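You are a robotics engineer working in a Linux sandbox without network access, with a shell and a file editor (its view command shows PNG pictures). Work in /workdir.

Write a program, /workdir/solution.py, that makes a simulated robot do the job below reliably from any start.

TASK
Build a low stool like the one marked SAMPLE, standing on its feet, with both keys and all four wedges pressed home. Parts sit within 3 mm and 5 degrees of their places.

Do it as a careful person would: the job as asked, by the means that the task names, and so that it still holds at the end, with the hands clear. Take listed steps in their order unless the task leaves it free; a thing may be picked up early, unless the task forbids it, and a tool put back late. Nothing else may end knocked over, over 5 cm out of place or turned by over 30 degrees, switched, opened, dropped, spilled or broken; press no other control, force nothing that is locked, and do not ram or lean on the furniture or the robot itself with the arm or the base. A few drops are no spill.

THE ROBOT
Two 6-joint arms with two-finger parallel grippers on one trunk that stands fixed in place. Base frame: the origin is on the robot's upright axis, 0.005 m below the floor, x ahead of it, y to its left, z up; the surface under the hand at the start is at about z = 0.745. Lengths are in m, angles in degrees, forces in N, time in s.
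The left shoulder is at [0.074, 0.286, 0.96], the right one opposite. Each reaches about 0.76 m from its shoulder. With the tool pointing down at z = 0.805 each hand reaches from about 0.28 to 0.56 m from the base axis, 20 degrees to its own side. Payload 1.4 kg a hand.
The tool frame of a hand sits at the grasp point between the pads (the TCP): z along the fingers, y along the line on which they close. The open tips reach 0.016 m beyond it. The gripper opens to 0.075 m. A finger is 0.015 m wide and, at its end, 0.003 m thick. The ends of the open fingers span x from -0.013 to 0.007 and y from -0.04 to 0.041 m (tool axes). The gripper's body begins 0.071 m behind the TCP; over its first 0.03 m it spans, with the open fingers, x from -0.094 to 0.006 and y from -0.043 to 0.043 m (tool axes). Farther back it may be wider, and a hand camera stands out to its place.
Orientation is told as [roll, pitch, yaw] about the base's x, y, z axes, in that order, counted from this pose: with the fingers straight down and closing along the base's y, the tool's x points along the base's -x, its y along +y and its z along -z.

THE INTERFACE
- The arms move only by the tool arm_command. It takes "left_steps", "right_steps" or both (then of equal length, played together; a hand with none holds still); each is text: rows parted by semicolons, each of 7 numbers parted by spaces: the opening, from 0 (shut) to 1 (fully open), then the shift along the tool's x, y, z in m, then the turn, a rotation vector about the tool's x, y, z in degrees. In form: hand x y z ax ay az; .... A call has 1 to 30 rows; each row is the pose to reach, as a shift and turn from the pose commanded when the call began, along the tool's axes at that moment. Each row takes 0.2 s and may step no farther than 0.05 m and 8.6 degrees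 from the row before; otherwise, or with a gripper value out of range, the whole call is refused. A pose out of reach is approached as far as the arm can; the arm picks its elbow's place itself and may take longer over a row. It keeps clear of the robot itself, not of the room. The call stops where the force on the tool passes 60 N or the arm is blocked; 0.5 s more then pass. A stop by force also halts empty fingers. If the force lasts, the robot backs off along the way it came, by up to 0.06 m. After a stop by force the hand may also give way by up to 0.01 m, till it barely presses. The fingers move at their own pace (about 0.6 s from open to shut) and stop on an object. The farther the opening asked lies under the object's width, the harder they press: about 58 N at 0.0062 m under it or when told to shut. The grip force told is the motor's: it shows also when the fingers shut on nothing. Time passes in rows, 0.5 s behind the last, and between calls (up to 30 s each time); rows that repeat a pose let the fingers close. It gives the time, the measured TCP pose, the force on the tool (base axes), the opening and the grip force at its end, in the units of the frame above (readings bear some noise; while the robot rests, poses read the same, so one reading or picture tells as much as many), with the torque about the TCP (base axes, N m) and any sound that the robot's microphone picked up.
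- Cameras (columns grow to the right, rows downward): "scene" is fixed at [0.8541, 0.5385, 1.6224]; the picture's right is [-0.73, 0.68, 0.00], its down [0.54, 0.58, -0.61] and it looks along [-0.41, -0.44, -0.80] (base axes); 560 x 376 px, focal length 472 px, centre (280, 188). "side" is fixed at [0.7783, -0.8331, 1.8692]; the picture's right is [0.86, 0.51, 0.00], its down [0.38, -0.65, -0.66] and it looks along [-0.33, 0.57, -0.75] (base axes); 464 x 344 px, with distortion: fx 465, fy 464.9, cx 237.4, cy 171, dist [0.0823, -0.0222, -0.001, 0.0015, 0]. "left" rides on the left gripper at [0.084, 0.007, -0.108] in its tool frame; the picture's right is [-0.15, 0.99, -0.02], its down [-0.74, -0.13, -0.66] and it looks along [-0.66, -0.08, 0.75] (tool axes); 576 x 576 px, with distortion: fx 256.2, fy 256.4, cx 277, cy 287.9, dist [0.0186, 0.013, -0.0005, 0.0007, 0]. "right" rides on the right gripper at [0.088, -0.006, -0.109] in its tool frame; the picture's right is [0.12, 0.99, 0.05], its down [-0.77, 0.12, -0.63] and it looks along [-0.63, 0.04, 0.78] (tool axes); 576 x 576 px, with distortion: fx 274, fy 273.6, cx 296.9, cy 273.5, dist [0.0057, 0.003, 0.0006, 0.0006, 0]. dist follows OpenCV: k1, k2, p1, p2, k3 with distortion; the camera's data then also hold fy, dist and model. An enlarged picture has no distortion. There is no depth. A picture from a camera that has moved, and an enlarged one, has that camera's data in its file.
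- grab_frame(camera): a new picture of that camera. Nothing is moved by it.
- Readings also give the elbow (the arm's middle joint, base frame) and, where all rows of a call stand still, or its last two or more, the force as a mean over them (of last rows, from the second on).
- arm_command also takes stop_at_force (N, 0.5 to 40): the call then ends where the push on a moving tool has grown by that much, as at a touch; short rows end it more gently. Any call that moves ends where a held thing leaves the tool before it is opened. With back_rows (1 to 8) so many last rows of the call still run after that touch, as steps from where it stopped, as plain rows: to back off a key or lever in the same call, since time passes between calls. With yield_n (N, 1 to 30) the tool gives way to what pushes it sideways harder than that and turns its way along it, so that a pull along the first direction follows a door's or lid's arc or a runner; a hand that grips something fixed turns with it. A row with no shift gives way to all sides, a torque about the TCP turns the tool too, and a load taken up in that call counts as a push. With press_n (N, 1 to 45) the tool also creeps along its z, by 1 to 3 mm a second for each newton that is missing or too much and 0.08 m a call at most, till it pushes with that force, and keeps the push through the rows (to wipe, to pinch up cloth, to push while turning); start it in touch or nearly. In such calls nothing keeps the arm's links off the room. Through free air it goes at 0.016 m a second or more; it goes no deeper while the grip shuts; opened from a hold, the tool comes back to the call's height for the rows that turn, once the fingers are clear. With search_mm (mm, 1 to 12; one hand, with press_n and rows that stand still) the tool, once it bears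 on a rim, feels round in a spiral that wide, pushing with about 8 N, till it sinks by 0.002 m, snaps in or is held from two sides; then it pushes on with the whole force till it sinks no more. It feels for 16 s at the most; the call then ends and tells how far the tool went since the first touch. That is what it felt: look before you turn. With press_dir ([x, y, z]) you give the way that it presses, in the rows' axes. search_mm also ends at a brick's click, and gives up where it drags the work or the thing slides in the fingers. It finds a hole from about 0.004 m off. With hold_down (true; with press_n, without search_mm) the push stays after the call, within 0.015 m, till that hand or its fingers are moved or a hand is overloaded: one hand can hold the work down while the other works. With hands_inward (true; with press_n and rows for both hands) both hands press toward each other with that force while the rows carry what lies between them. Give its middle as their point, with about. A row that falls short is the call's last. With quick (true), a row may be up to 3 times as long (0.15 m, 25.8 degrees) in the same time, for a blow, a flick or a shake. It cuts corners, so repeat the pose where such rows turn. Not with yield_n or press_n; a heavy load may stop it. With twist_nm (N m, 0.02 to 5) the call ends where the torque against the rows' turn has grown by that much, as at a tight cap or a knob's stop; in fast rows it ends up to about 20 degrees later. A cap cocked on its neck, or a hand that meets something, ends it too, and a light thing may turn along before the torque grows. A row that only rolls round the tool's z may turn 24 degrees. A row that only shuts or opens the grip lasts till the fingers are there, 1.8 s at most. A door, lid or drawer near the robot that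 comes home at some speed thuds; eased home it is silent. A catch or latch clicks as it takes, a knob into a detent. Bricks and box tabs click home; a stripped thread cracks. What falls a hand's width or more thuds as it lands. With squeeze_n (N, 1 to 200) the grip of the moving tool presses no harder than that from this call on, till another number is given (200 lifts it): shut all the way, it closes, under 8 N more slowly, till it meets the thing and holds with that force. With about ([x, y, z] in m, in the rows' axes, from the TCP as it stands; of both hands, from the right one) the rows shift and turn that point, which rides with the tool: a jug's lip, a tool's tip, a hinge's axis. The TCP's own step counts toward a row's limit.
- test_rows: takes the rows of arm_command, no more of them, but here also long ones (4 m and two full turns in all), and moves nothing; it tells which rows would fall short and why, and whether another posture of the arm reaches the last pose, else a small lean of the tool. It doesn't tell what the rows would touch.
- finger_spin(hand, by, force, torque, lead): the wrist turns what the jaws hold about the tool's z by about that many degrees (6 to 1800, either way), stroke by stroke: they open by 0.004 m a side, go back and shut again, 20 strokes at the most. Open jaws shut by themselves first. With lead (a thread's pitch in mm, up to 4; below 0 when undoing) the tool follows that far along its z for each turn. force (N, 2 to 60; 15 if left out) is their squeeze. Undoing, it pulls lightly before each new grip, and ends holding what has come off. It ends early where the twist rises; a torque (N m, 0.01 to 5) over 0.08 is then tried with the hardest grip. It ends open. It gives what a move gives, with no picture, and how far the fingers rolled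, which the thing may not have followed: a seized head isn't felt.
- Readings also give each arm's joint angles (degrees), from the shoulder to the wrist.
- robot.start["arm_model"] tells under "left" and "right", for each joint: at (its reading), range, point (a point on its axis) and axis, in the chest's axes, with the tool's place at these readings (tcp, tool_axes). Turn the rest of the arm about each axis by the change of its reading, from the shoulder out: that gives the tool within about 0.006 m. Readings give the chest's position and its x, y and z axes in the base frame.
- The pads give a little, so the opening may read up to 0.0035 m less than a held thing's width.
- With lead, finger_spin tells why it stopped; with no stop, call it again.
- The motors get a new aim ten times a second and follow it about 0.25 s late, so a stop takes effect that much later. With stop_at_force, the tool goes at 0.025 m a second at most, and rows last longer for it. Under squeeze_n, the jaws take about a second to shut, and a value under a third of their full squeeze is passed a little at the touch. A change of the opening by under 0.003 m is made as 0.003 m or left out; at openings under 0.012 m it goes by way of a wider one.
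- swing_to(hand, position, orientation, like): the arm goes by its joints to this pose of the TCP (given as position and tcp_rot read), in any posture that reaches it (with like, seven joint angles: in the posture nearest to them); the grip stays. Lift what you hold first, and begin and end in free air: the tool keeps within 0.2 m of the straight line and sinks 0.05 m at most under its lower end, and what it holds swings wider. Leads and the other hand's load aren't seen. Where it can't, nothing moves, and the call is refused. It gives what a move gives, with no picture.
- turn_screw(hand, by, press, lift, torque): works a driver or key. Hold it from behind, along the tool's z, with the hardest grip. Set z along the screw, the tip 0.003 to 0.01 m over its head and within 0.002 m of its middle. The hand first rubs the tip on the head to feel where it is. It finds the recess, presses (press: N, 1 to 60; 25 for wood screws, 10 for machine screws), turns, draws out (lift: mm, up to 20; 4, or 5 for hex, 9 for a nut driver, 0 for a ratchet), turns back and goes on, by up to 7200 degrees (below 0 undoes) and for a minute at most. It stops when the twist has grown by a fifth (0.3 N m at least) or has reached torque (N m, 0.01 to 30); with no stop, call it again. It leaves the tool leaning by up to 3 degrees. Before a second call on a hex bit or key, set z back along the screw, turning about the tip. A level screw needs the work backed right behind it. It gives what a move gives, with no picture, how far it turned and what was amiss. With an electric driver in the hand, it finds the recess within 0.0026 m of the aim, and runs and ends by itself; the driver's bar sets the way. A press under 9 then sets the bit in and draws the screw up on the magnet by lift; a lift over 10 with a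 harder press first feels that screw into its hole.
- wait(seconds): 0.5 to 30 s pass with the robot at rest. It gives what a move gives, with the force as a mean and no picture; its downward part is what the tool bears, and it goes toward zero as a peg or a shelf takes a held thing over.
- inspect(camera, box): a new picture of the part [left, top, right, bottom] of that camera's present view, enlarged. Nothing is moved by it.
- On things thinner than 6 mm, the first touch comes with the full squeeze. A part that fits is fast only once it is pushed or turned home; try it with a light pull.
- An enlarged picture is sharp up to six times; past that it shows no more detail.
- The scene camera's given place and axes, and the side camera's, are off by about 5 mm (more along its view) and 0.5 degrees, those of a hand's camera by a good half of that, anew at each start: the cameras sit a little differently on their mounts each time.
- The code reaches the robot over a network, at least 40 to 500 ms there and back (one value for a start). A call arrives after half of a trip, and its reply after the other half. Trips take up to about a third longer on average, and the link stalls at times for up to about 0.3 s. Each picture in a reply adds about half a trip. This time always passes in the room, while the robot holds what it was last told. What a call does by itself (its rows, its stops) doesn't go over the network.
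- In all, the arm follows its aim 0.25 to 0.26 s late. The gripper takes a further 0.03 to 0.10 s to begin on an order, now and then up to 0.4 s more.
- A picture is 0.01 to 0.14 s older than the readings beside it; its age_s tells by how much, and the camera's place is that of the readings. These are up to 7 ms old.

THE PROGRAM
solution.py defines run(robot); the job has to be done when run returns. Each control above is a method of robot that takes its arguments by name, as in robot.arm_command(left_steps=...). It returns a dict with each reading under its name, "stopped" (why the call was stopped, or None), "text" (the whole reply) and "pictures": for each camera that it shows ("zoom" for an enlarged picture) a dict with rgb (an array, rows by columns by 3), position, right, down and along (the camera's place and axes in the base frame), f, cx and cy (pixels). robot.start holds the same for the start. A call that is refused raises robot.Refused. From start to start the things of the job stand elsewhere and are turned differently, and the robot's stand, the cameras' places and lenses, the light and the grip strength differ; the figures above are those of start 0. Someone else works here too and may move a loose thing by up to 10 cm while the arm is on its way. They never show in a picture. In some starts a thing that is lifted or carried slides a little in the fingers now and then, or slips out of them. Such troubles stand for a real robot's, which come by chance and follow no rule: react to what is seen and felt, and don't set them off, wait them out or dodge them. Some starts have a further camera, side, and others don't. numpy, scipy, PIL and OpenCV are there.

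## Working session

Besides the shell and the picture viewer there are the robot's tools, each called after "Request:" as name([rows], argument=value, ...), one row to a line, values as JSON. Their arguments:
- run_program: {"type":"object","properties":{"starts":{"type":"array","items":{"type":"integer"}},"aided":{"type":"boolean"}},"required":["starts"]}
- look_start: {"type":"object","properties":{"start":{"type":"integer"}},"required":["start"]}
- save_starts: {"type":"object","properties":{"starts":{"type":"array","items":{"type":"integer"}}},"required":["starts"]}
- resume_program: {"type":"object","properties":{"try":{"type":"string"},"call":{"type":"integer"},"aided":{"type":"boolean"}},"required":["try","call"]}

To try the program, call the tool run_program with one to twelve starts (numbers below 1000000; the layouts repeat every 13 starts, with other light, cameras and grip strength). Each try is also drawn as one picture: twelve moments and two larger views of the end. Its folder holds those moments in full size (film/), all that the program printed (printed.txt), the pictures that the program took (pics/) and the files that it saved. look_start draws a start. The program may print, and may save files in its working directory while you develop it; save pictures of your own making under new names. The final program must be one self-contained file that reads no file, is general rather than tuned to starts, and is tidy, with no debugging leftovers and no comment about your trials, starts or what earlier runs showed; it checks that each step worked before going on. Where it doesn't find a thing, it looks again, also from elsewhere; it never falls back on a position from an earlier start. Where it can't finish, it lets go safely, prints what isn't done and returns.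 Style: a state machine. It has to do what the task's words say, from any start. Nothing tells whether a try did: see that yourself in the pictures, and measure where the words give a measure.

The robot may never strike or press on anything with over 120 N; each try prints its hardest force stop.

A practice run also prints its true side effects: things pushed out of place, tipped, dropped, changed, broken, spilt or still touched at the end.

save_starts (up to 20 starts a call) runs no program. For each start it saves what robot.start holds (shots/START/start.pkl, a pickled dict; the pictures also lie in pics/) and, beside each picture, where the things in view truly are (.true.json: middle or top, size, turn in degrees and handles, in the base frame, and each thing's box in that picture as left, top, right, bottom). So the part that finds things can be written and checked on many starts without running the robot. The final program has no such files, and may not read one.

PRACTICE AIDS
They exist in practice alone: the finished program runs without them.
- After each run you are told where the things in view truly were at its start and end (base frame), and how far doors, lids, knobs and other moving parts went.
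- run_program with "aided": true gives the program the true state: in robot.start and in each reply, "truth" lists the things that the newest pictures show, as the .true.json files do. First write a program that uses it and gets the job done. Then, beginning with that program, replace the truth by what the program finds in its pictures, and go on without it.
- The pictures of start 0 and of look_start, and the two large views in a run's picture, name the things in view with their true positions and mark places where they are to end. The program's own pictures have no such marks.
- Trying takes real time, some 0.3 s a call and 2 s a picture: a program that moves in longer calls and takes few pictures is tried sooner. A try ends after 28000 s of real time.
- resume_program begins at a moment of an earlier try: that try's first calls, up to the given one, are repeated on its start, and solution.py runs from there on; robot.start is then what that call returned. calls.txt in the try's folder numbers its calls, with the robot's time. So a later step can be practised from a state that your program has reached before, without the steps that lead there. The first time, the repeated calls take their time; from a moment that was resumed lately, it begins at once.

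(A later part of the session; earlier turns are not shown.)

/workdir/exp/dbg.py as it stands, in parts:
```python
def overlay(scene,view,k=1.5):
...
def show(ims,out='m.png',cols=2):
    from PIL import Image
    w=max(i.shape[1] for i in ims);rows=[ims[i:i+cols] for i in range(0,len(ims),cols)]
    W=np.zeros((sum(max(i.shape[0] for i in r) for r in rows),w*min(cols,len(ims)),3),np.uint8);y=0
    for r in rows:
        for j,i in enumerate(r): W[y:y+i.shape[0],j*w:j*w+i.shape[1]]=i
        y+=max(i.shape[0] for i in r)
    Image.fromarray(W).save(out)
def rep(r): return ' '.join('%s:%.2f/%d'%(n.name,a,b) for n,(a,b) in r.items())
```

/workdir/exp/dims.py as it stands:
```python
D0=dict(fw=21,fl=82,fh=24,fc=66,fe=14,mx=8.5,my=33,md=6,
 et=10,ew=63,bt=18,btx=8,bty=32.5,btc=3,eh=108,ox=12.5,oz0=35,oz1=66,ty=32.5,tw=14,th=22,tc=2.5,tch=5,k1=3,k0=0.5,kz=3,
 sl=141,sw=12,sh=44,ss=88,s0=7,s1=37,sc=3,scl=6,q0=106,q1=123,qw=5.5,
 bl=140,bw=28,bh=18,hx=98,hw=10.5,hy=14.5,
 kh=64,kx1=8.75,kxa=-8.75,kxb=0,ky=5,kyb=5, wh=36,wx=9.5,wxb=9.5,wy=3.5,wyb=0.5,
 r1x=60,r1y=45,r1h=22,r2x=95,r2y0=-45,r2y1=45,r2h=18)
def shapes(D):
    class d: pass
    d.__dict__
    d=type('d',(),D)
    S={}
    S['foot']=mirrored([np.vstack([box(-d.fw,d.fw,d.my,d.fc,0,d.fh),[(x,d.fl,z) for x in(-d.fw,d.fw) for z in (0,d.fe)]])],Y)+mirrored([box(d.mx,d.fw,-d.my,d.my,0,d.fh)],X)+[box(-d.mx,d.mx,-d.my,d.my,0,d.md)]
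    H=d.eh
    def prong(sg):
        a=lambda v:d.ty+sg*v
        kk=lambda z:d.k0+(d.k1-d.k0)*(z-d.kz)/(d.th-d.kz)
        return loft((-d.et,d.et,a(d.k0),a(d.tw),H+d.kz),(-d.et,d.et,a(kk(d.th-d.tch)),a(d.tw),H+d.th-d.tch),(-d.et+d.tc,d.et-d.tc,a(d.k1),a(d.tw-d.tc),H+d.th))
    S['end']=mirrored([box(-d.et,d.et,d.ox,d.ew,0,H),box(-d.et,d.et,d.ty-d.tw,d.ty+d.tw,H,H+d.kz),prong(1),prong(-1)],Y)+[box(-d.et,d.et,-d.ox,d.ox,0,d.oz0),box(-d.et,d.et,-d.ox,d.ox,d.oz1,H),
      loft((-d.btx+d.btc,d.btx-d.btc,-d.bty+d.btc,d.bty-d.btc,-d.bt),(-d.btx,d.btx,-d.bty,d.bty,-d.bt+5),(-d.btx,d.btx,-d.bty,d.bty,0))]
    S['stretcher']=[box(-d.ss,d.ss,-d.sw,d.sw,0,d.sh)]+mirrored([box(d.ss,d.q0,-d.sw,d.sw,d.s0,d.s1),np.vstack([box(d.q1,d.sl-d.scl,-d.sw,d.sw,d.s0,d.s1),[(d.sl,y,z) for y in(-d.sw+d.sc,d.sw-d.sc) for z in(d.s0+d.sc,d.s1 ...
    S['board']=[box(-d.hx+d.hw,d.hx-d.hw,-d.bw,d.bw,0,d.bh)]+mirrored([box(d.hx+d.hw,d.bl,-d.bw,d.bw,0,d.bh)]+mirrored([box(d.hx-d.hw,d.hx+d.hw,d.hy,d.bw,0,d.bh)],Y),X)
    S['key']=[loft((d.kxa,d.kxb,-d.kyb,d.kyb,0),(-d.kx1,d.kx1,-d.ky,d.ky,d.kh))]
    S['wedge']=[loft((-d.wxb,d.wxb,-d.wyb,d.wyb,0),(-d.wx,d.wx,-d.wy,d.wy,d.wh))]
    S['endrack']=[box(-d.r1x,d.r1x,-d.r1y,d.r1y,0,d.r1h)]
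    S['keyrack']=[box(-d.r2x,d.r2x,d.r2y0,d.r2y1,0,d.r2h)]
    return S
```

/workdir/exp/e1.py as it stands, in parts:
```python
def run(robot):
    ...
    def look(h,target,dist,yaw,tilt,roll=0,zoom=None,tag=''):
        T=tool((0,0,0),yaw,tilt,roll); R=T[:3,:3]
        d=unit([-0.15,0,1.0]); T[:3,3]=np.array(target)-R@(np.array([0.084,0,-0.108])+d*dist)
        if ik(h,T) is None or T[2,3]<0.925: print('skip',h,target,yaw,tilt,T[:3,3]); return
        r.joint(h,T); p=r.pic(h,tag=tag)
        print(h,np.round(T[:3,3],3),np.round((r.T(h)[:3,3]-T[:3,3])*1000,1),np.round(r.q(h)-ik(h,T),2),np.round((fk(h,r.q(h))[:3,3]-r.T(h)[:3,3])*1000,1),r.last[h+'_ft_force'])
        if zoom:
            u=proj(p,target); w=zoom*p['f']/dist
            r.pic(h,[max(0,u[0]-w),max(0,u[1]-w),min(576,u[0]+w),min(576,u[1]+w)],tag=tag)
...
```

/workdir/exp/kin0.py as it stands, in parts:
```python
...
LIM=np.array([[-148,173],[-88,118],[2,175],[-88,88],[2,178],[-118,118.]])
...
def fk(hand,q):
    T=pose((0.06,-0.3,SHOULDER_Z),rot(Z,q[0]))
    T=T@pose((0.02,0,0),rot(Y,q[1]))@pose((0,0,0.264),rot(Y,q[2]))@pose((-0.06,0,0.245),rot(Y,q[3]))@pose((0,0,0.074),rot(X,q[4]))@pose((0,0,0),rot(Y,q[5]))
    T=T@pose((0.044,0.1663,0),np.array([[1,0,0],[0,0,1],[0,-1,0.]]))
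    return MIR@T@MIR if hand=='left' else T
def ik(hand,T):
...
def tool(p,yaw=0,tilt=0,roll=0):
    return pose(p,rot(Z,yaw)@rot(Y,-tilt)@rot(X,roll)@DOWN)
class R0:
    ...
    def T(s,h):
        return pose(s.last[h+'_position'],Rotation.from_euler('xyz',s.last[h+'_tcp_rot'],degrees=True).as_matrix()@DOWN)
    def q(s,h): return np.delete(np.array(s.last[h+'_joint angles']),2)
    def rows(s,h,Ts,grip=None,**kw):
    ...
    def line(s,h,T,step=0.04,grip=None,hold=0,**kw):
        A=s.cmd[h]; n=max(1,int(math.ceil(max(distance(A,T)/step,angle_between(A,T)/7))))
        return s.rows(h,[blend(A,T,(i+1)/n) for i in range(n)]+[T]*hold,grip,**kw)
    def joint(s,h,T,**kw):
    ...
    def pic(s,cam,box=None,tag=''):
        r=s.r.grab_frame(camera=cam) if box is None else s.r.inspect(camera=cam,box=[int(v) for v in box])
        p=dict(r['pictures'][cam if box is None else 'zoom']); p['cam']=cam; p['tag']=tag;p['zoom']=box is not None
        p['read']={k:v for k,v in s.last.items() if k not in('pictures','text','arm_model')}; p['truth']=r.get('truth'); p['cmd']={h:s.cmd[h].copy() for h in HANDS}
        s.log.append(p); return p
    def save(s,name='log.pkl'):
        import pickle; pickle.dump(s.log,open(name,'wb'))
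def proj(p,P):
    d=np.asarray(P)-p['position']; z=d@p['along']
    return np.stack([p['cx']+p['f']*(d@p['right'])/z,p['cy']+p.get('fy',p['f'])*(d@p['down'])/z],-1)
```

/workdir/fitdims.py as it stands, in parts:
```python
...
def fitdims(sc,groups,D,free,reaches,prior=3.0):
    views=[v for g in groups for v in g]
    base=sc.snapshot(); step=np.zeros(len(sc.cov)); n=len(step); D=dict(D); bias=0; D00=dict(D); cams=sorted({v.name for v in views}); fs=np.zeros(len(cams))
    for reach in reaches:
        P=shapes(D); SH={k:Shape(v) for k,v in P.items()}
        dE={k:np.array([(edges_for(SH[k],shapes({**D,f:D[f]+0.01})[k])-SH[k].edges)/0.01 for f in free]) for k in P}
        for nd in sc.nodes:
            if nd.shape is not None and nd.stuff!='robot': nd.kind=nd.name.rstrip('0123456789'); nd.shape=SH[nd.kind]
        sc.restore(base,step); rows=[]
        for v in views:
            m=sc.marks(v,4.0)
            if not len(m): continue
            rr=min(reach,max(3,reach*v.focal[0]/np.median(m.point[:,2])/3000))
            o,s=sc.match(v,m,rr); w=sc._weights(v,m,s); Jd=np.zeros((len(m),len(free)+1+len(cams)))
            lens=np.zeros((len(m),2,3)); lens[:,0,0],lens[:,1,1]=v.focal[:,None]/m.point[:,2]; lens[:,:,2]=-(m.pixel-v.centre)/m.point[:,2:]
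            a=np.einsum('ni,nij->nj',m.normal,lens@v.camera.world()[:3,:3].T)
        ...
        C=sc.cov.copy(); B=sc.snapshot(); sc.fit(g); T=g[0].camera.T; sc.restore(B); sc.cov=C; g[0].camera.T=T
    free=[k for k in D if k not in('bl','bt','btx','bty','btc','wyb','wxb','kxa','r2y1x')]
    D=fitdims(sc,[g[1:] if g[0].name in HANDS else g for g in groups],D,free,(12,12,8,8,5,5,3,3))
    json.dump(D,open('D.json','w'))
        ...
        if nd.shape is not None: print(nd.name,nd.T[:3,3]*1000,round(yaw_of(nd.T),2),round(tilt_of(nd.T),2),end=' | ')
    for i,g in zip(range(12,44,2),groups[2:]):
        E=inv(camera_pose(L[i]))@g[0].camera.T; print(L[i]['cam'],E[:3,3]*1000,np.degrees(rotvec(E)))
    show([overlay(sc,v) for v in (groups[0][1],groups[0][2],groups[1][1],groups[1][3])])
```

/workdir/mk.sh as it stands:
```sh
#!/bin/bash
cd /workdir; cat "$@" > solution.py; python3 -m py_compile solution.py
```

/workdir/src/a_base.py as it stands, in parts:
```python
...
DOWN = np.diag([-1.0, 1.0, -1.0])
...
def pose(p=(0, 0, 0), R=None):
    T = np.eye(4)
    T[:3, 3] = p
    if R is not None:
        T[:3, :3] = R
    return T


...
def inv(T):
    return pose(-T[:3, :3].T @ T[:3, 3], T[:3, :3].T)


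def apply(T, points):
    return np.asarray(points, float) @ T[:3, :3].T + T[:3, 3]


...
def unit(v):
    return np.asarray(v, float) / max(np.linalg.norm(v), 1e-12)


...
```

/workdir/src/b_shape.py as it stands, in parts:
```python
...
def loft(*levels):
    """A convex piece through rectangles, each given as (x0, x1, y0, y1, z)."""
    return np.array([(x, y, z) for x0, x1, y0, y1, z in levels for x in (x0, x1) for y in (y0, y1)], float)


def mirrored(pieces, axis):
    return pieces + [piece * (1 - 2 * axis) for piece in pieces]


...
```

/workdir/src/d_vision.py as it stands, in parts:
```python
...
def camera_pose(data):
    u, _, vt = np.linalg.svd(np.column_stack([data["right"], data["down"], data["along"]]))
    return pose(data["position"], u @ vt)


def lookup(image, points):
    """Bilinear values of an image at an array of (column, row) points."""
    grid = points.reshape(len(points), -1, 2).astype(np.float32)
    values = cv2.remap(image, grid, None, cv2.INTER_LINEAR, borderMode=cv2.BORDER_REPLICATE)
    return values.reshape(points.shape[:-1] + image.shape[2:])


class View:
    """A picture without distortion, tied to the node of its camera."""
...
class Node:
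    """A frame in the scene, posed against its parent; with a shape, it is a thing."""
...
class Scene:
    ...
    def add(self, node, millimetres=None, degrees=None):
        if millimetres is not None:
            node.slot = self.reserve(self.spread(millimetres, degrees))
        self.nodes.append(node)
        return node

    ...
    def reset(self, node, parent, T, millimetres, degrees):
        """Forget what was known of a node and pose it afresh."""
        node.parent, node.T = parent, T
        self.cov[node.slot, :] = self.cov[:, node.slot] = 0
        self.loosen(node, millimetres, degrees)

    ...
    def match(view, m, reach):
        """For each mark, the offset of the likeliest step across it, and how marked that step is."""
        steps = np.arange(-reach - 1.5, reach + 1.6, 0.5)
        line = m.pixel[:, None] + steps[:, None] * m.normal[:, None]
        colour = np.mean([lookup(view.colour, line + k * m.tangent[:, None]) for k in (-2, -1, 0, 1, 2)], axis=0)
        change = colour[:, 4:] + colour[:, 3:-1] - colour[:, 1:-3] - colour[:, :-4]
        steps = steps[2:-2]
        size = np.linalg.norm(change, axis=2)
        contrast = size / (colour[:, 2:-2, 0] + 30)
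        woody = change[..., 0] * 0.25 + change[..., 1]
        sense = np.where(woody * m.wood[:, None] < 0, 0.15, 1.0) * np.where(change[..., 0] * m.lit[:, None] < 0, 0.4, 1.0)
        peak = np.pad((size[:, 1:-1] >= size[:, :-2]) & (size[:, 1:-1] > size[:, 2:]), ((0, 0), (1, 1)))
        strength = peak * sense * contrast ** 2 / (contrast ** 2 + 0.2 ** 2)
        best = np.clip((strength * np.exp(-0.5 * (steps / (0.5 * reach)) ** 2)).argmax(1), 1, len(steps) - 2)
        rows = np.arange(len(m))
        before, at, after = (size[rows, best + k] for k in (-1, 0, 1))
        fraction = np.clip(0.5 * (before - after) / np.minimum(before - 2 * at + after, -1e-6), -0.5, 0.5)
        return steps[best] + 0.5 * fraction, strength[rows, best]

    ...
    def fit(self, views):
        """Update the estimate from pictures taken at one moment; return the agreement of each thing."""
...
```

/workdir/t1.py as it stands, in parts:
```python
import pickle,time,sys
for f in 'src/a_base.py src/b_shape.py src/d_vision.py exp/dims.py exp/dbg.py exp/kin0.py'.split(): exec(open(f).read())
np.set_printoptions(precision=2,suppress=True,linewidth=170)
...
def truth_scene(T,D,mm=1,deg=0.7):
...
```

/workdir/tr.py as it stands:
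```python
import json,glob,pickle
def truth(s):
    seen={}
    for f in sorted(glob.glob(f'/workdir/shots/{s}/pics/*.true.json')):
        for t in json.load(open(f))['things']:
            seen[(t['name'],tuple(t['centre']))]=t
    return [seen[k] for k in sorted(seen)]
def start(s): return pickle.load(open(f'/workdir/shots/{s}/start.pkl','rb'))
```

View /workdir/m.png

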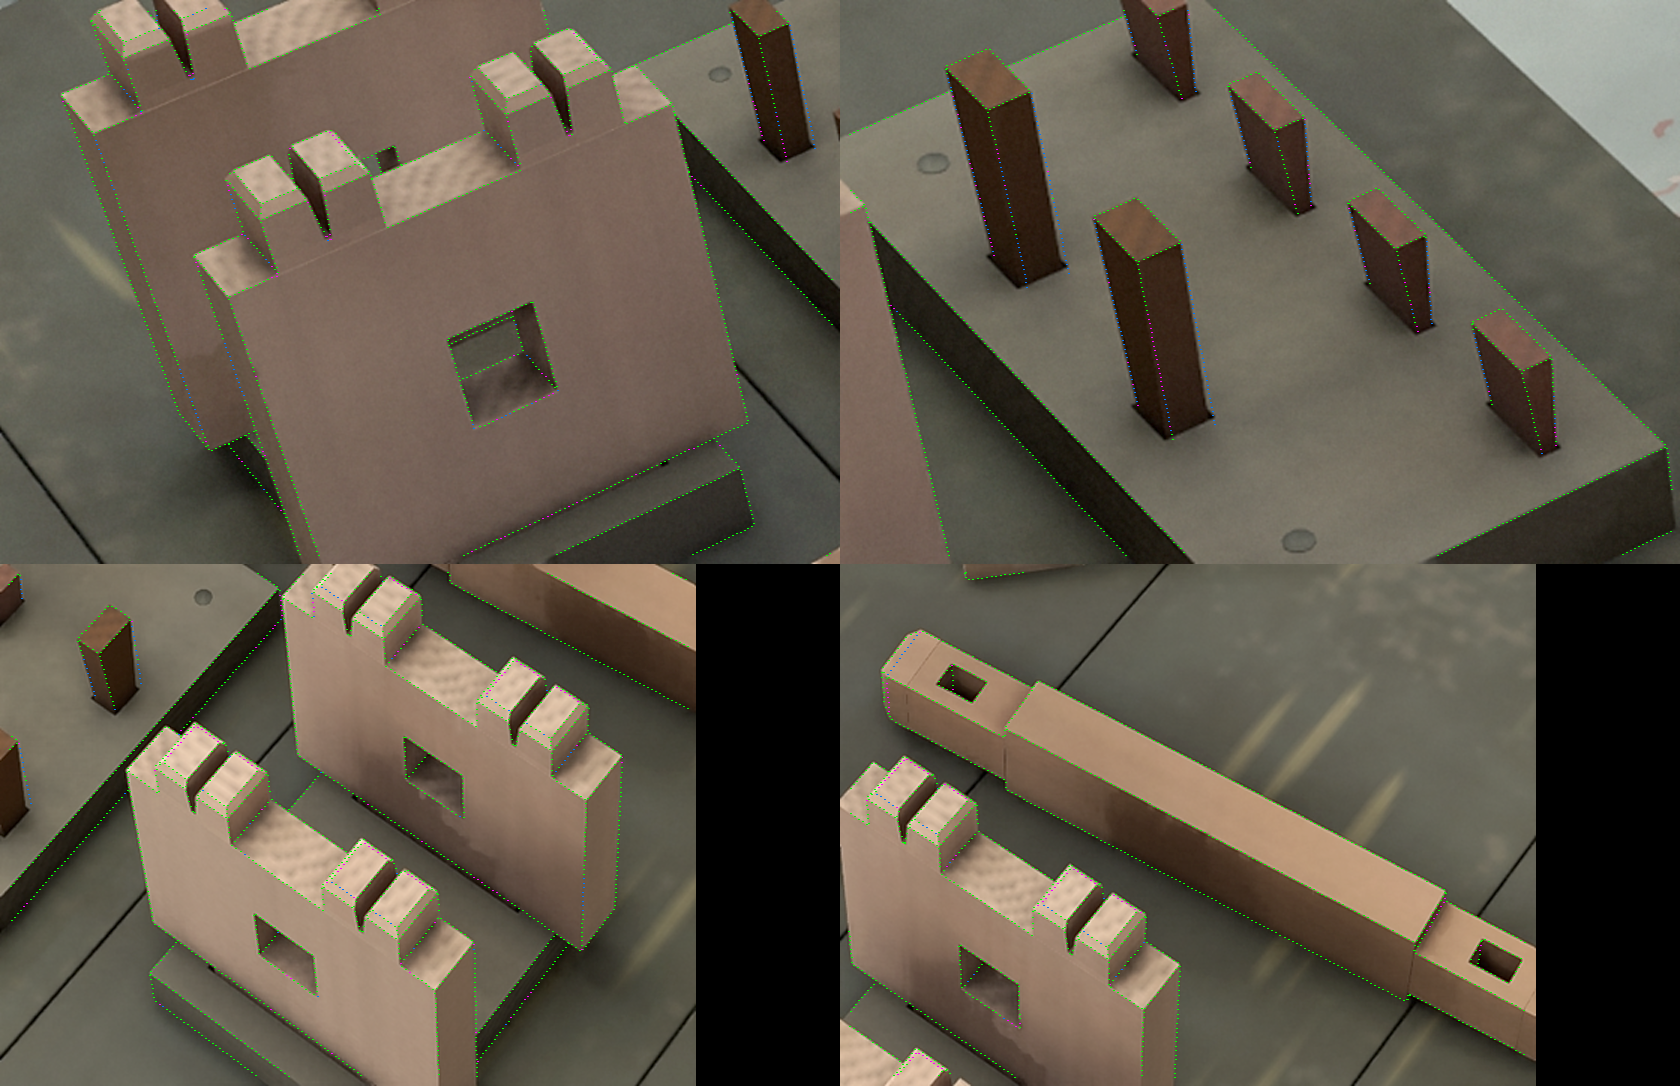

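```bash
cd /workdir; python3 - <<'EOF'
s=open('exp/dims.py').read()
s=s.replace("mirrored([box(d.ss,d.q0,-d.sw,d.sw,d.s0,d.s1),np.vstack([box(d.q1,d.sl-d.scl,-d.sw,d.sw,d.s0,d.s1),","mirrored([box(d.ss,d.q0,-d.sw,d.sw,d.s0,d.s1),np.vstack([loft((d.q1b,d.sl-d.scl,-d.sw,d.sw,d.s0),(d.q1,d.sl-d.scl,-d.sw,d.sw,d.s1)),")
s=s.replace("q1=123,","q1=123,q1b=117.5,")
open('exp/dims.py','w').write(s)
s=open('fitdims.py').read()
s=s.replace("free=[k for k in D if k not in('bl','bt','btx','bty','btc','wyb','wxb','kxa','r2y1x')]","free='kxa kxb kx1 ky kyb wy wyb wx wxb q1 q1b q0 k0 k1 kz md tc tch sc scl r2y1'.split()").replace("FS=0.01","FS=0.0001").replace("(12,12,8,8,5,5,3,3)","(8,6,5,3,3)")
s=s.replace("show([overlay(sc,v) for v in (groups[0][1],groups[0][2],groups[1][1],groups[1][3])])","show([overlay(sc,v) for v in (groups[0][2],groups[1][2])])").replace("for i,g in zip(range(12,44,2),groups[2:]):","for i,g in []:").replace("for nd in sc.nodes:\n        if nd.shape is not None: print","for nd in []:\n        if nd.shape is not None: print")
open('fitdims.py','w').write(s)
EOF
python3 fitdims.py fw=21 fl=82 fh=24 fc=66 fe=12 mx=10.4 my=35.4 et=10 ew=63 eh=110 ox=12.4 oz0=38.6 oz1=69.4 ty=34 tw=15 th=20 sl=141 sw=12 sh=44 ss=85 s0=7 s1=37 bw=28 bh=18 hx=95 hw=10.4 hy=15.4 kh=64 wh=36 r1x=65 r1y=52 r1h=22 r2x=95 r2h=22 r2y0=-47.5 r2y1=47.5 btx=10 bty=35 kxa=-5.5 kxb=5.5 wyb=1.0 qw=5.4
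```

```text
8 23744 med 0.187 bias 0.08 {'left': 0.0, 'right': 0.0, 'scene': -0.0, 'side': -0.0}
6 23788 med 0.162 bias 0.08 {'left': 0.0, 'right': -0.0, 'scene': -0.0, 'side': -0.0}
5 23791 med 0.159 bias 0.08 {'left': 0.0, 'right': -0.0, 'scene': -0.0, 'side': -0.0}
3 23797 med 0.153 bias 0.08 {'left': 0.0, 'right': -0.0, 'scene': -0.0, 'side': -0.0}
3 23799 med 0.152 bias 0.08 {'left': 0.0, 'right': -0.0, 'scene': -0.0, 'side': -0.0}
kxa=-4.75(0.28); kxb=4.76(0.25); kx1=8.75(0.02); ky=5.01(0.02); kyb=4.94(0.09); wy=3.63(0.02); wyb=0.66(0.09); wx=9.53(0.02); wxb=9.51(0.11); q1=119.02(0.05); q1b=117.50(3.00); q0=103.07(0.04); k0=0.40(0.06); k1=2.83(0.02); kz=4.20(0.24); md=4.86(0.08); tc=1.94(0.02); tch=2.75(0.03); sc=2.74(0.09); scl=4.01(0.08); r2y1=47.47(0.06)
```

View /workdir/m.png

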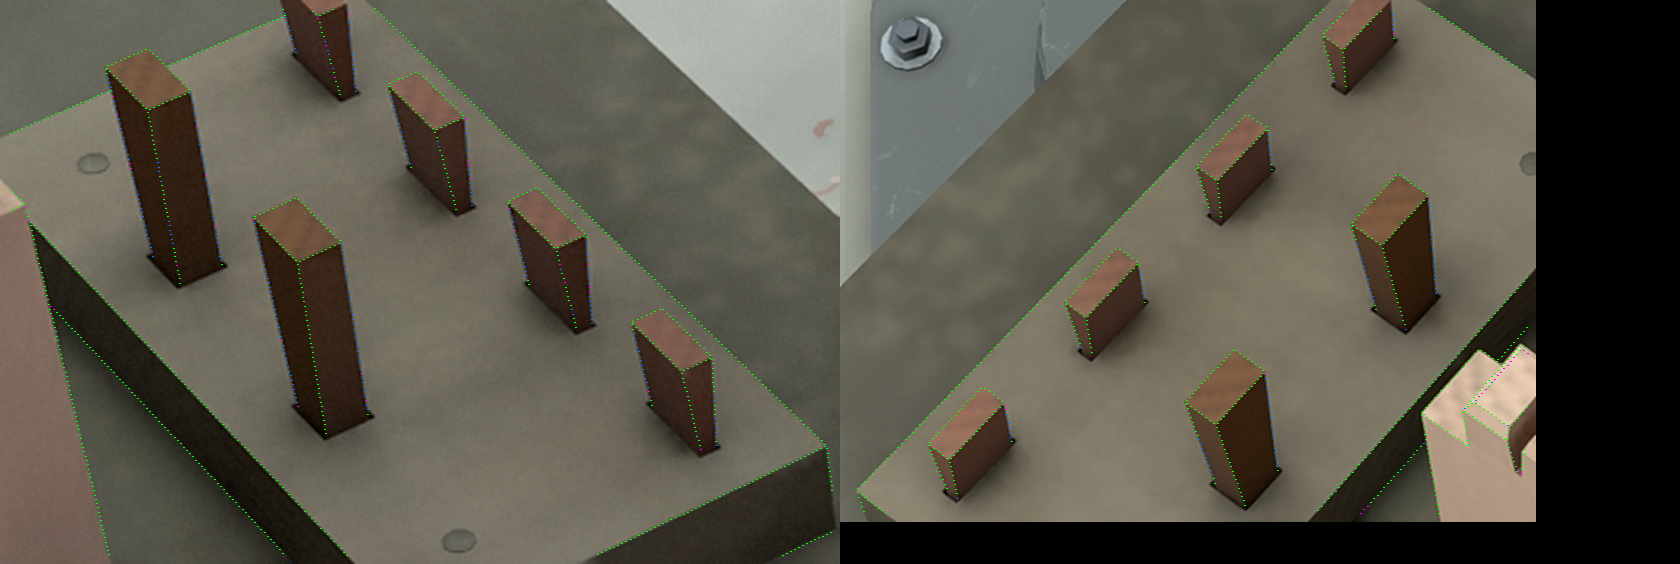

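```bash
cd /workdir; python3 - <<'EOF'
import json
D=json.load(open('D.json'))
D.update(kxa=-4.75,kxb=4.75,kx1=8.75,ky=5,kyb=5,wy=3.63,wyb=0.65,wx=9.5,wxb=9.5,q1=119,q1b=119,q0=103,k0=0.4,k1=2.83,kz=4,md=5,tc=2,tch=2.8,sc=2.8,scl=4,r2y1=47.5)
json.dump(D,open('D.json','w'))
s=open('src/d_vision.py').read()
s=s.replace("""        woody = change[..., 0] * 0.25 + change[..., 1]
""","""        woody = lookup(view.wood, line[:, 4:]) - lookup(view.wood, line[:, :-4])
""")
open('src/d_vision.py','w').write(s)
EOF
cat > exp/e2.py <<'EOF'
def run(robot):
    r=R0(robot); tr=robot.start['truth']; rng=np.random.default_rng(1)
    def swing(h,T):
        r.last=robot.swing_to(hand=h,position=T[:3,3].tolist(),orientation=Rotation.from_matrix(T[:3,:3]@DOWN).as_euler('xyz',degrees=True).tolist()); r.cmd[h]=T
        print('swing',r.last['stopped'],np.round(r.q(h)-ik(h,T),2))
    swing('left',tool((0.33,0.25,1.0),0,10))
    h='right'
    for tilt,p,n in ((25,(0.42,-0.30,0.99),36),(0,(0.36,-0.33,0.97),24)):
        T=tool(p,0,tilt); swing(h,T); q0=ik(h,T)
        for i in range(n):
            ph=(i+np.array([0,3,6,9,2,7]))/12.0
            tri=np.abs((ph%1)*4-2)-1
            q=q0+tri*np.array([0.6,1.2,1.2,3,3,4.5])
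            r.line(h,fk(h,q)); r.pic(h,[100,20,480,400],tag='step%d'%tilt)
    r.last=robot.wait(seconds=3); r.pic(h,[100,20,480,400],tag='wait')
    for h,n in (('right',22),('left',22)):
        k=0
        while k<n:
            sy=1 if h=='left' else -1
            T=tool((rng.uniform(.28,.55),rng.uniform(-0.05,.4) if h=='left' else rng.uniform(-.45,0.0),rng.uniform(0.95,1.02) if h=='right' else rng.uniform(0.88,1.0)),rng.uniform(-90,90),rng.uniform(-5,40),rng.uniform(-20,20))
            if ik(h,T) is None: continue
            c=apply(T,(0.084,0,-0.108)); d=T[:3,:3]@unit([-0.3,0,1]); g=c+d*(0.75-c[2])/d[2]
            if min(np.linalg.norm(g[:2]-t['centre'][:2]) for t in tr)>0.09: continue
            r.joint(h,T); r.pic(h,[60,0,520,400],tag='rand'); k+=1
        r.joint(h,tool((0.3,0.4*sy,1.0),0,10))
    for yaw,gr in ((0,1),(-90,1),(-90,0)):
        r.joint('left',tool((0.40,0.10,0.90),yaw,0)); r.line('left',r.cmd['left'],grip=gr,hold=3)
        if yaw==0: r.joint('right',tool((0.36,-0.22,0.95),90,45))
        r.pic('right',[100,0,500,400],tag='hand')
        p=robot.start['pictures']['scene']; u=proj(p,(0.40,0.10,1.0)); r.pic('scene',[u[0]-150,max(0,u[1]-100),u[0]+150,u[1]+100],tag='hand')
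    r.save()
EOF
./mk.sh src/a_base.py exp/kin0.py exp/e2.py; python3 -c "
from solution import *
print(ik('right',tool((0.36,-0.22,0.95),90,45)),ik('left',tool((0.40,0.10,0.90),0,0)),ik('left',tool((0.40,0.10,0.90),-90,0)),ik('right',tool((0.42,-0.30,0.99),0,25)),ik('right',tool((0.36,-0.33,0.97))))"
```

```text
[ -1.23723594   7.45399936 107.52717442  66.2557738   45.01335626
 -91.74944399] [27.51200262 37.92823499 72.19171423 69.88005078 90.         27.51200262] [ 35.66500154  34.37827595  77.95211922  67.66960484  90.
 -54.33499846] [0.00000000e+00 5.67574064e+00 9.72501973e+01 5.20740620e+01
 9.00000000e+01 1.24884213e-30] [-4.98411498 16.07228299 88.45653107 75.47118595 90.         -4.98411498]
```

Request:
run_program(starts=[0], aided=true)

```text
start 0: the program ran to its end; ended at 192 s after 228 calls; force stops 0; side effects: none; picture: runs/005_start0/film.png
truly, at the start (base frame, m): stool stretcher middle [0.498, -0.254, 0.767], turned 179.0 degrees; stool end middle [0.473, -0.36, 0.822], turned -96.0 degrees; stool foot middle [0.365, 0.092, 0.757], turned -157.0 degrees; seat board middle [0.44, -0.082, 0.754], turned 40.0 degrees; tusk key middle [0.341, -0.376, 0.78], turned -96.0 degrees; stool end middle [0.465, -0.439, 0.822], turned -96.0 degrees; stool foot middle [0.546, 0.133, 0.757], turned 173.0 degrees; seat board middle [0.358, 0.399, 0.754], turned 81.0 degrees; tusk key middle [0.334, -0.435, 0.78], turned -96.0 degrees; tenon wedge middle [0.291, -0.324, 0.771], turned -96.0 degrees; tenon wedge middle [0.286, -0.371, 0.771], turned -96.0 degrees; tenon wedge middle [0.281, -0.418, 0.771], turned -96.0 degrees; tenon wedge middle [0.276, -0.466, 0.771], turned -96.0 degrees
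truly, at the end (base frame, m): stool stretcher middle [0.498, -0.254, 0.767], turned 179.0 degrees; stool end middle [0.473, -0.36, 0.822], turned -96.0 degrees; stool foot middle [0.365, 0.092, 0.757], turned -157.0 degrees; seat board middle [0.44, -0.082, 0.754], turned 40.0 degrees; tusk key middle [0.341, -0.376, 0.78], turned -96.0 degrees; stool end middle [0.465, -0.439, 0.822], turned -96.0 degrees; stool foot middle [0.546, 0.133, 0.757], turned 173.0 degrees; seat board middle [0.358, 0.399, 0.754], turned 81.0 degrees; tusk key middle [0.334, -0.435, 0.78], turned -96.0 degrees; tenon wedge middle [0.291, -0.324, 0.771], turned -96.0 degrees; tenon wedge middle [0.286, -0.371, 0.771], turned -96.0 degrees; tenon wedge middle [0.281, -0.418, 0.771], turned -96.0 degrees; tenon wedge middle [0.276, -0.466, 0.771], turned -96.0 degrees; sample stool middle [0.793, -0.01, 0.831], turned 169.0 degrees
swing None [ 0.13  0.27 -0.2   0.88 -0.02  1.98]
swing None [ 0.1  -0.18  0.05  2.13 -0.2   1.4 ]
swing None [ 0.08 -0.37  0.44 -2.77  0.8   0.48]
```

```bash
cd /workdir; cat > t2.py <<'EOF'
from t1 import *
import json
D={**D0,**json.load(open('D.json'))}
run=sys.argv[1]; st=int(sys.argv[2])
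L=pickle.load(open(f'runs/{run}/log.pkl','rb'))
sc=truth_scene(truth(st),D)
S=start(st)
for c in ('scene','side'):
    cam=sc.add(Node(c,None,camera_pose(S['pictures'][c])),5,0.5); print(rep(sc.fit([View(S['pictures'][c],cam)])))
cam=sc.add(Node('cam',None,np.eye(4)),8,3)
out=[]
for p in L:
    if p['tag']=='hand': continue
    h=p['cam']
    sc.reset(cam,None,camera_pose(p),8,3); v=View(p,cam); r=sc.fit([v])
    sh=sum(a*b for a,b in r.values())/max(1e-9,sum(b for a,b in r.values()))
    rd=p['read']; T=pose(rd[h+'_position'],Rotation.from_euler('xyz',rd[h+'_tcp_rot'],degrees=True).as_matrix()@DOWN)
    out.append(dict(h=h,tag=p['tag'],share=sh,n=sum(b for a,b in r.values()),cam=cam.T,camr=camera_pose(p),T=T,cmd=p['cmd'][h],q=np.delete(rd[h+'_joint angles'],2),f=rd[h+'_ft_force'],m=rd[h+'_moment']))
pickle.dump(out,open(f'runs/{run}/cams.pkl','wb'))
print([(round(o['share'],2),int(o['n'])) for o in out])
EOF
python3 t2.py 005_start0 0 | sed 's/np.float64//g'; cat > t3.py <<'EOF'
from t1 import *
O=pickle.load(open('runs/005_start0/cams.pkl','rb'))
LIM*=1.2; LIM[2,0]=-10
for o in O[:61]:
    h=o['h']; Tt=o['cam']@inv(o['camr'])@o['T']; qc=ik(h,o['cmd']); qr=ik(h,o['T']); qt=ik(h,Tt)
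    if o is O[0] or o is O[36]: q0=qc.copy();print()
    print(*['%5.1f'%v for v in qc-q0],'|',*['%5.2f'%v for v in qr-qc],'|',*['%5.2f'%v for v in qt-qr],'|',*['%4.1f'%v for v in o['f']])
EOF
python3 t3.py
```

```text
board0:0.99/67 board1:0.83/39 end2:0.91/24 end3:0.94/23 foot4:0.93/35 foot5:0.96/36 stretcher6:0.97/42 wedge7:0.63/1 wedge8:0.37/1 wedge9:0.74/2 wedge10:0.92/2 key11:0.66/5 key12:0.74/4 endrack:0.95/6 keyrack:0.97/12
board0:0.82/24 board1:0.79/45 end2:0.91/30 end3:0.94/29 foot4:0.96/22 foot5:0.73/13 stretcher6:0.98/42 wedge7:0.83/2 wedge8:0.74/2 wedge9:0.81/2 wedge10:1.00/2 key11:1.00/4 key12:0.96/4 endrack:0.83/7 keyrack:0.95/15
[((0.95), 391), ((0.97), 393), ((0.95), 405), ((0.96), 483), ((0.95), 482), ((0.95), 476), ((0.95), 459), ((0.96), 414), ((0.96), 408), ((0.96), 394), ((0.95), 421), ((0.96), 422), ((0.96), 409), ((0.96), 393), ((0.96), 407), ((0.96), 477), ((0.95), 487), ((0.95), 471), ((0.95), 462), ((0.96), 411), ((0.95), 408), ((0.96), 397), ((0.96), 414), ((0.96), 418), ((0.96), 406), ((0.96), 391), ((0.95), 402), ((0.96), 480), ((0.95), 488), ((0.94), 485), ((0.95), 465), ((0.96), 420), ((0.96), 408), ((0.96), 398), ((0.96), 413), ((0.96), 422), ((0.92), 576), ((0.91), 581), ((0.9), 617), ((0.9), 609), ((0.88), 620), ((0.89), 620), ((0.89), 616), ((0.89), 626), ((0.89), 597), ((0.9), 621), ((0.88), 558), ((0.89), 564), ((0.9), 561), ((0.91), 578), ((0.91), 616), ((0.9), 614), ((0.89), 619), ((0.88), 618), ((0.88), 615), ((0.89), 607), ((0.88), 595), ((0.89), 573), ((0.89), 559), ((0.9), 561), ((0.89), 560), ((0.91), 515), ((0.93), 481), ((0.94), 425), ((0.95), 537), ((0.92), 546), ((0.93), 508), ((0.97), 379), ((0.94), 426), ((0.9), 496), ((0.94), 393), ((0.82), 572), ((0.91), 504), ((0.95), 429), ((0.89), 324), ((0.81), 535), ((0.84), 582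), ((0.81), 615), ((0.92), 445), ((0.81), 539), ((0.85), 435), ((0.86), 502), ((0.97), 312), ((0.93), 404), ((0.97), 126), ((0.95), 385), ((0.89), 429), ((0.94), 368), ((0.91), 469), ((0.97), 362), ((0.98), 278), ((0.7), 505), ((0.93), 369), ((0.91), 213), ((0.64), 484), ((0.9), 360), ((0.88), 385), ((0.95), 418), ((0.89), 451), ((0.96), 470), ((0.96), 325), ((0.81), 432), ((0.88), 484), ((0.86), 357), ((0.85), 491)]

  0.0   0.0   0.0   0.0   0.0   0.0 | -0.15  0.02  0.30  0.36 -0.71  0.88 | -1.07 -0.76  0.23  0.16 -2.59 -3.32 | -2.0 -1.0 -2.0
 -0.2  -0.4   0.4   1.0  -1.0   1.5 | -0.26  0.00  0.40 -0.63  0.20 -0.82 | -0.72 -0.68  0.22  0.11 -2.30 -3.63 |  2.0  0.4  1.7
 -0.4  -0.8   0.8   2.0  -2.0   3.0 | -0.07  0.02  0.37 -0.98  0.59 -0.88 | -0.68 -0.67  0.16  0.07 -2.22 -3.62 |  3.1  0.8  1.1
 -0.6  -1.2   1.2   3.0  -3.0   4.5 |  0.07  0.13  0.33 -0.88  0.71 -0.80 | -0.73 -0.63  0.12  0.13 -2.24 -3.59 |  3.6  0.6  0.7
 -0.8  -0.8   1.6   2.0  -4.0   6.0 |  0.14 -0.24  0.52 -0.09  0.78 -0.48 | -0.73 -0.78  0.13  0.23 -2.21 -3.53 |  0.2  0.4  0.9
 -1.0  -0.4   2.0   1.0  -3.0   7.5 |  0.19 -0.14  0.23  0.31 -0.19 -0.73 | -0.75 -0.77  0.05  0.34 -2.39 -3.58 |  0.2  0.7  1.8
 -1.2  -0.0   2.4   0.0  -2.0   6.0 |  0.42 -0.39  0.56  0.08 -0.46  0.78 | -0.97 -0.77  0.14  0.28 -2.62 -3.37 | -0.8 -0.3  1.7
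 -1.0   0.4   2.0  -1.0  -1.0   4.5 |  0.11 -0.18  0.55  0.29 -0.48  0.79 | -0.80 -0.76  0.16  0.28 -2.48 -3.27 | -2.8 -0.4 -0.8
 -0.8   0.8   1.6  -2.0   0.0   3.0 |  0.02 -0.17  0.36  0.52 -0.57  0.92 | -0.84 -0.84  0.21  0.33 -2.54 -3.22 | -3.5  0.1 -1.9
 -0.6   1.2   1.2  -3.0   1.0   1.5 | -0.17 -0.29  0.24  0.63 -0.87  0.54 | -0.93 -0.73  0.11  0.31 -2.51 -3.28 | -3.5  0.1 -1.9
 -0.4   0.8   0.8  -2.0   2.0   0.0 | -0.08  0.04  0.26 -0.42 -0.60  0.60 | -1.03 -0.61  0.06  0.24 -2.56 -3.29 |  3.7 -0.2  1.6
 -0.2   0.4   0.4  -1.0   1.0  -1.5 | -0.06  0.19  0.33 -0.64  0.41  0.68 | -0.96 -0.63  0.15  0.13 -2.29 -3.14 |  0.5 -0.7 -2.5
  0.0  -0.0   0.0  -0.0   0.0  -0.0 | -0.06  0.12  0.28 -0.64  0.49 -0.64 | -1.01 -0.60  0.04  0.13 -2.18 -3.45 | -0.1  0.7 -2.6
 -0.2  -0.4   0.4   1.0  -1.0   1.5 |  0.06  0.09 -0.02 -0.60  0.67 -0.42 | -0.88 -0.50 -0.12  0.25 -2.19 -3.54 |  4.0  0.1  1.0
 -0.4  -0.8   0.8   2.0  -2.0   3.0 |  0.10  0.21 -0.23 -0.38  0.62 -0.82 | -0.75 -0.51  0.04  0.14 -2.23 -3.51 |  1.2  0.2 -0.6
 -0.6  -1.2   1.2   3.0  -3.0   4.5 |  0.16  0.44 -0.54 -0.31  0.74 -0.72 | -0.65 -0.56 -0.00  0.16 -2.19 -3.48 |  2.5 -0.2  1.9
 -0.8  -0.8   1.6   2.0  -4.0   6.0 |  0.16  0.04 -0.23  0.67  0.83 -0.55 | -0.69 -0.68  0.10  0.28 -2.18 -3.51 |  2.0  0.5  0.7
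 -1.0  -0.4   2.0   1.0  -3.0   7.5 |  0.12  0.13 -0.45  0.82 -0.23 -0.79 | -0.66 -0.71  0.06  0.28 -2.35 -3.45 | -0.1  0.9  1.6
 -1.2  -0.0   2.4   0.0  -2.0   6.0 |  0.15  0.03 -0.12  0.64 -0.64  0.64 | -0.78 -0.74  0.10  0.38 -2.54 -3.34 |  1.6  1.0  0.9
 -1.0   0.4   2.0  -1.0  -1.0   4.5 | -0.02 -0.10  0.08  0.77 -0.87  0.58 | -0.87 -0.70  0.09  0.34 -2.62 -3.31 | -3.9  0.6 -0.9
 -0.8   0.8   1.6  -2.0   0.0   3.0 |  0.09 -0.08 -0.01  0.80 -0.44  0.98 | -1.02 -0.75  0.17  0.32 -2.55 -3.26 | -3.7 -0.9 -2.5
 -0.6   1.2   1.2  -3.0   1.0   1.5 |  0.07 -0.13  0.13  0.69 -0.48  0.93 | -0.97 -0.79  0.19  0.31 -2.49 -3.21 | -4.5  0.2 -2.0
 -0.4   0.8   0.8  -2.0   2.0   0.0 |  0.01  0.24 -0.08 -0.27 -0.66  0.68 | -0.97 -0.70  0.11  0.20 -2.52 -3.18 | -1.4 -0.3 -2.1
 -0.2   0.4   0.4  -1.0   1.0  -1.5 | -0.15  0.22  0.13 -0.44  0.15  0.78 | -0.94 -0.64  0.13  0.16 -2.26 -3.18 |  0.5 -1.1 -2.1
  0.0  -0.0  -0.0   0.0   0.0   0.0 |  0.23  0.19  0.10 -0.35  0.88 -0.30 | -0.79 -0.62  0.11  0.16 -2.03 -3.34 | -1.4  0.1 -3.1
 -0.2  -0.4   0.4   1.0  -1.0   1.5 |  0.14  0.06  0.05 -0.65  0.66 -0.44 | -0.62 -0.61  0.03  0.23 -2.16 -3.46 |  3.6 -0.2  1.3
 -0.4  -0.8   0.8   2.0  -2.0   3.0 |  0.25  0.32 -0.23 -0.58  0.67 -0.50 | -0.69 -0.61  0.09  0.08 -2.18 -3.51 |  4.1  1.0  1.9
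 -0.6  -1.2   1.2   3.0  -3.0   4.5 |  0.26  0.25 -0.11 -0.47  0.76 -0.43 | -0.66 -0.64  0.12  0.11 -2.17 -3.45 |  4.5  0.2  2.2
 -0.8  -0.8   1.6   2.0  -4.0   6.0 |  0.29 -0.14  0.33  0.48  0.71 -0.33 | -0.67 -0.63  0.04  0.32 -2.17 -3.48 |  3.1  1.3  2.0
 -1.0  -0.4   2.0   1.0  -3.0   7.5 |  0.15 -0.13  0.16  0.65 -0.21 -0.48 | -0.76 -0.69 -0.08  0.42 -2.36 -3.47 |  0.7  0.3  2.0
 -1.2  -0.0   2.4  -0.0  -2.0   6.0 |  0.14 -0.44  0.44  0.34 -0.56  0.80 | -0.58 -0.81  0.17  0.20 -2.43 -3.10 |  0.0  1.6  0.3
 -1.0   0.4   2.0  -1.0  -1.0   4.5 |  0.21 -0.61  0.72  0.44 -0.54  1.07 | -0.96 -0.81  0.15  0.33 -2.47 -3.22 | -2.6 -0.7 -1.6
 -0.8   0.8   1.6  -2.0   0.0   3.0 |  0.00 -0.52  0.75  0.37 -0.76  0.72 | -0.96 -0.79  0.16  0.34 -2.48 -3.18 | -3.3  0.2 -1.5
 -0.6   1.2   1.2  -3.0   1.0   1.5 |  0.01 -0.51  0.76  0.33 -0.84  0.61 | -0.92 -0.74  0.10  0.32 -2.46 -3.15 | -4.1  0.3 -0.8
 -0.4   0.8   0.8  -2.0   2.0   0.0 |  0.08 -0.20  0.62 -0.63 -0.64  0.74 | -0.91 -0.70  0.12  0.28 -2.52 -3.08 | -2.5 -0.8 -2.8
 -0.2   0.4   0.4  -1.0   1.0  -1.5 | -0.07 -0.20  0.81 -0.92  0.33  0.77 | -0.92 -0.64  0.13  0.18 -2.25 -3.13 |  0.5 -0.9 -1.9

  0.0   0.0   0.0   0.0   0.0   0.0 |  0.07 -0.25  0.31 -0.17 -0.16  0.87 | -1.04 -0.42 -0.17  0.06 -2.43 -3.05 | -3.0 -0.1 -1.5
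 -0.2  -0.4   0.4   1.0  -1.0   1.5 |  0.12  0.07  0.13 -0.46  0.45 -0.68 | -0.93 -0.38 -0.10 -0.06 -2.23 -3.50 |  4.1 -0.2  1.4
 -0.4  -0.8   0.8   2.0  -2.0   3.0 |  0.10  0.04 -0.04 -0.14  0.36 -0.70 | -0.87 -0.40 -0.06 -0.14 -2.26 -3.59 |  4.5 -0.6  1.3
 -0.6  -1.2   1.2   3.0  -3.0   4.5 |  0.17  0.00  0.15 -0.55  0.70 -0.73 | -0.75 -0.43 -0.08 -0.17 -2.17 -3.56 |  4.7  0.2  1.4
 -0.8  -0.8   1.6   2.0  -4.0   6.0 |  0.10 -0.40 -0.00  0.31  0.67 -0.70 | -0.74 -0.51 -0.07 -0.02 -2.17 -3.57 |  0.1 -0.2  2.7
 -1.0  -0.4   2.0   1.0  -3.0   7.5 |  0.05 -0.42  0.29  0.17 -0.27 -0.65 | -0.77 -0.52 -0.12  0.09 -2.43 -3.60 |  0.8  0.8  0.8
 -1.2  -0.0   2.4  -0.0  -2.0   6.0 |  0.05 -0.52  0.16  0.40 -0.57  0.45 | -0.79 -0.58  0.02  0.01 -2.54 -3.34 | -0.2  0.3  1.5
 -1.0   0.4   2.0  -1.0  -1.0   4.5 |  0.20 -0.33  0.51  0.35 -0.57  0.80 | -1.06 -0.57  0.04  0.03 -2.51 -3.34 | -3.5 -0.1 -1.8
 -0.8   0.8   1.6  -2.0   0.0   3.0 |  0.02 -0.19  0.46  0.30 -0.52  0.82 | -1.04 -0.60  0.06  0.05 -2.54 -3.26 | -4.7 -0.6 -2.1
 -0.6   1.2   1.2  -3.0   1.0   1.5 | -0.15 -0.26  0.64 -0.22 -0.66  0.75 | -1.14 -0.51 -0.03  0.04 -2.63 -3.27 | -2.4 -0.7 -0.1
 -0.4   0.8   0.8  -2.0   2.0   0.0 | -0.23  0.05  0.63 -0.78 -0.80  0.57 | -1.03 -0.49 -0.02 -0.05 -2.54 -3.16 | -2.2 -1.1 -1.3
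 -0.2   0.4   0.4  -1.0   1.0  -1.5 | -0.12  0.19  0.49 -0.52  0.14  0.67 | -1.05 -0.42  0.01 -0.09 -2.33 -3.24 |  1.1 -0.6 -1.4
  0.0   0.0   0.0   0.0   0.0   0.0 |  0.04 -0.02  0.60 -0.74  0.62 -0.56 | -1.07 -0.47 -0.00 -0.03 -2.22 -3.43 |  1.1 -0.7 -2.1
 -0.2  -0.4   0.4   1.0  -1.0   1.5 |  0.08  0.03  0.10 -0.53  0.73 -0.52 | -0.90 -0.38 -0.10 -0.08 -2.22 -3.49 |  1.8 -0.6 -0.6
 -0.4  -0.8   0.8   2.0  -2.0   3.0 |  0.17  0.32 -0.20 -0.37  0.55 -0.53 | -0.79 -0.42 -0.10 -0.15 -2.18 -3.54 |  3.7 -0.1  1.7
 -0.6  -1.2   1.2   3.0  -3.0   4.5 |  0.15  0.19  0.03 -0.62  0.70 -0.75 | -0.71 -0.38 -0.11 -0.15 -2.18 -3.46 |  4.3  0.0  1.3
 -0.8  -0.8   1.6   2.0  -4.0   6.0 |  0.05 -0.10 -0.18  0.29  0.67 -0.65 | -0.75 -0.52 -0.06 -0.02 -2.20 -3.52 | -2.6  0.5  0.5
 -1.0  -0.4   2.0   1.0  -3.0   7.5 | -0.05 -0.33  0.00  0.39 -0.27 -0.85 | -0.76 -0.57 -0.07  0.09 -2.37 -3.52 |  0.0  0.4  1.1
 -1.2  -0.0   2.4  -0.0  -2.0   6.0 |  0.05 -0.14 -0.26  0.43 -0.47  0.75 | -0.73 -0.64  0.05  0.03 -2.55 -3.31 | -0.6  0.2  0.2
 -1.0   0.4   2.0  -1.0  -1.0   4.5 | -0.06 -0.22  0.06  0.59 -0.47  0.64 | -0.91 -0.56  0.03  0.03 -2.51 -3.26 | -3.4  1.1 -0.8
 -0.8   0.8   1.6  -2.0   0.0   3.0 |  0.11 -0.21  0.16  0.52 -0.42  0.91 | -1.05 -0.58  0.03  0.07 -2.59 -3.25 | -4.5 -0.4 -1.0
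 -0.6   1.2   1.2  -3.0   1.0   1.5 |  0.05 -0.03  0.02  0.56 -0.52  0.85 | -1.02 -0.52  0.03  0.12 -2.61 -3.22 | -3.1  0.0 -1.6
 -0.4   0.8   0.8  -2.0   2.0   0.0 |  0.07  0.09  0.38 -0.58 -0.59  0.86 | -1.02 -0.45 -0.00 -0.02 -2.54 -3.16 |  0.5  0.3 -1.2
 -0.2   0.4   0.4  -1.0   1.0  -1.5 |  0.10  0.16  0.33 -0.37  0.44  0.89 | -1.04 -0.41 -0.05 -0.07 -2.34 -3.22 |  0.3 -0.7 -2.5
 -0.2   0.4   0.4  -1.0   1.0  -1.5 |  0.11  0.13  0.34 -0.25  0.45  0.81 | -1.03 -0.41 -0.09  0.01 -2.34 -3.27 |  0.7 -0.4 -2.1
```

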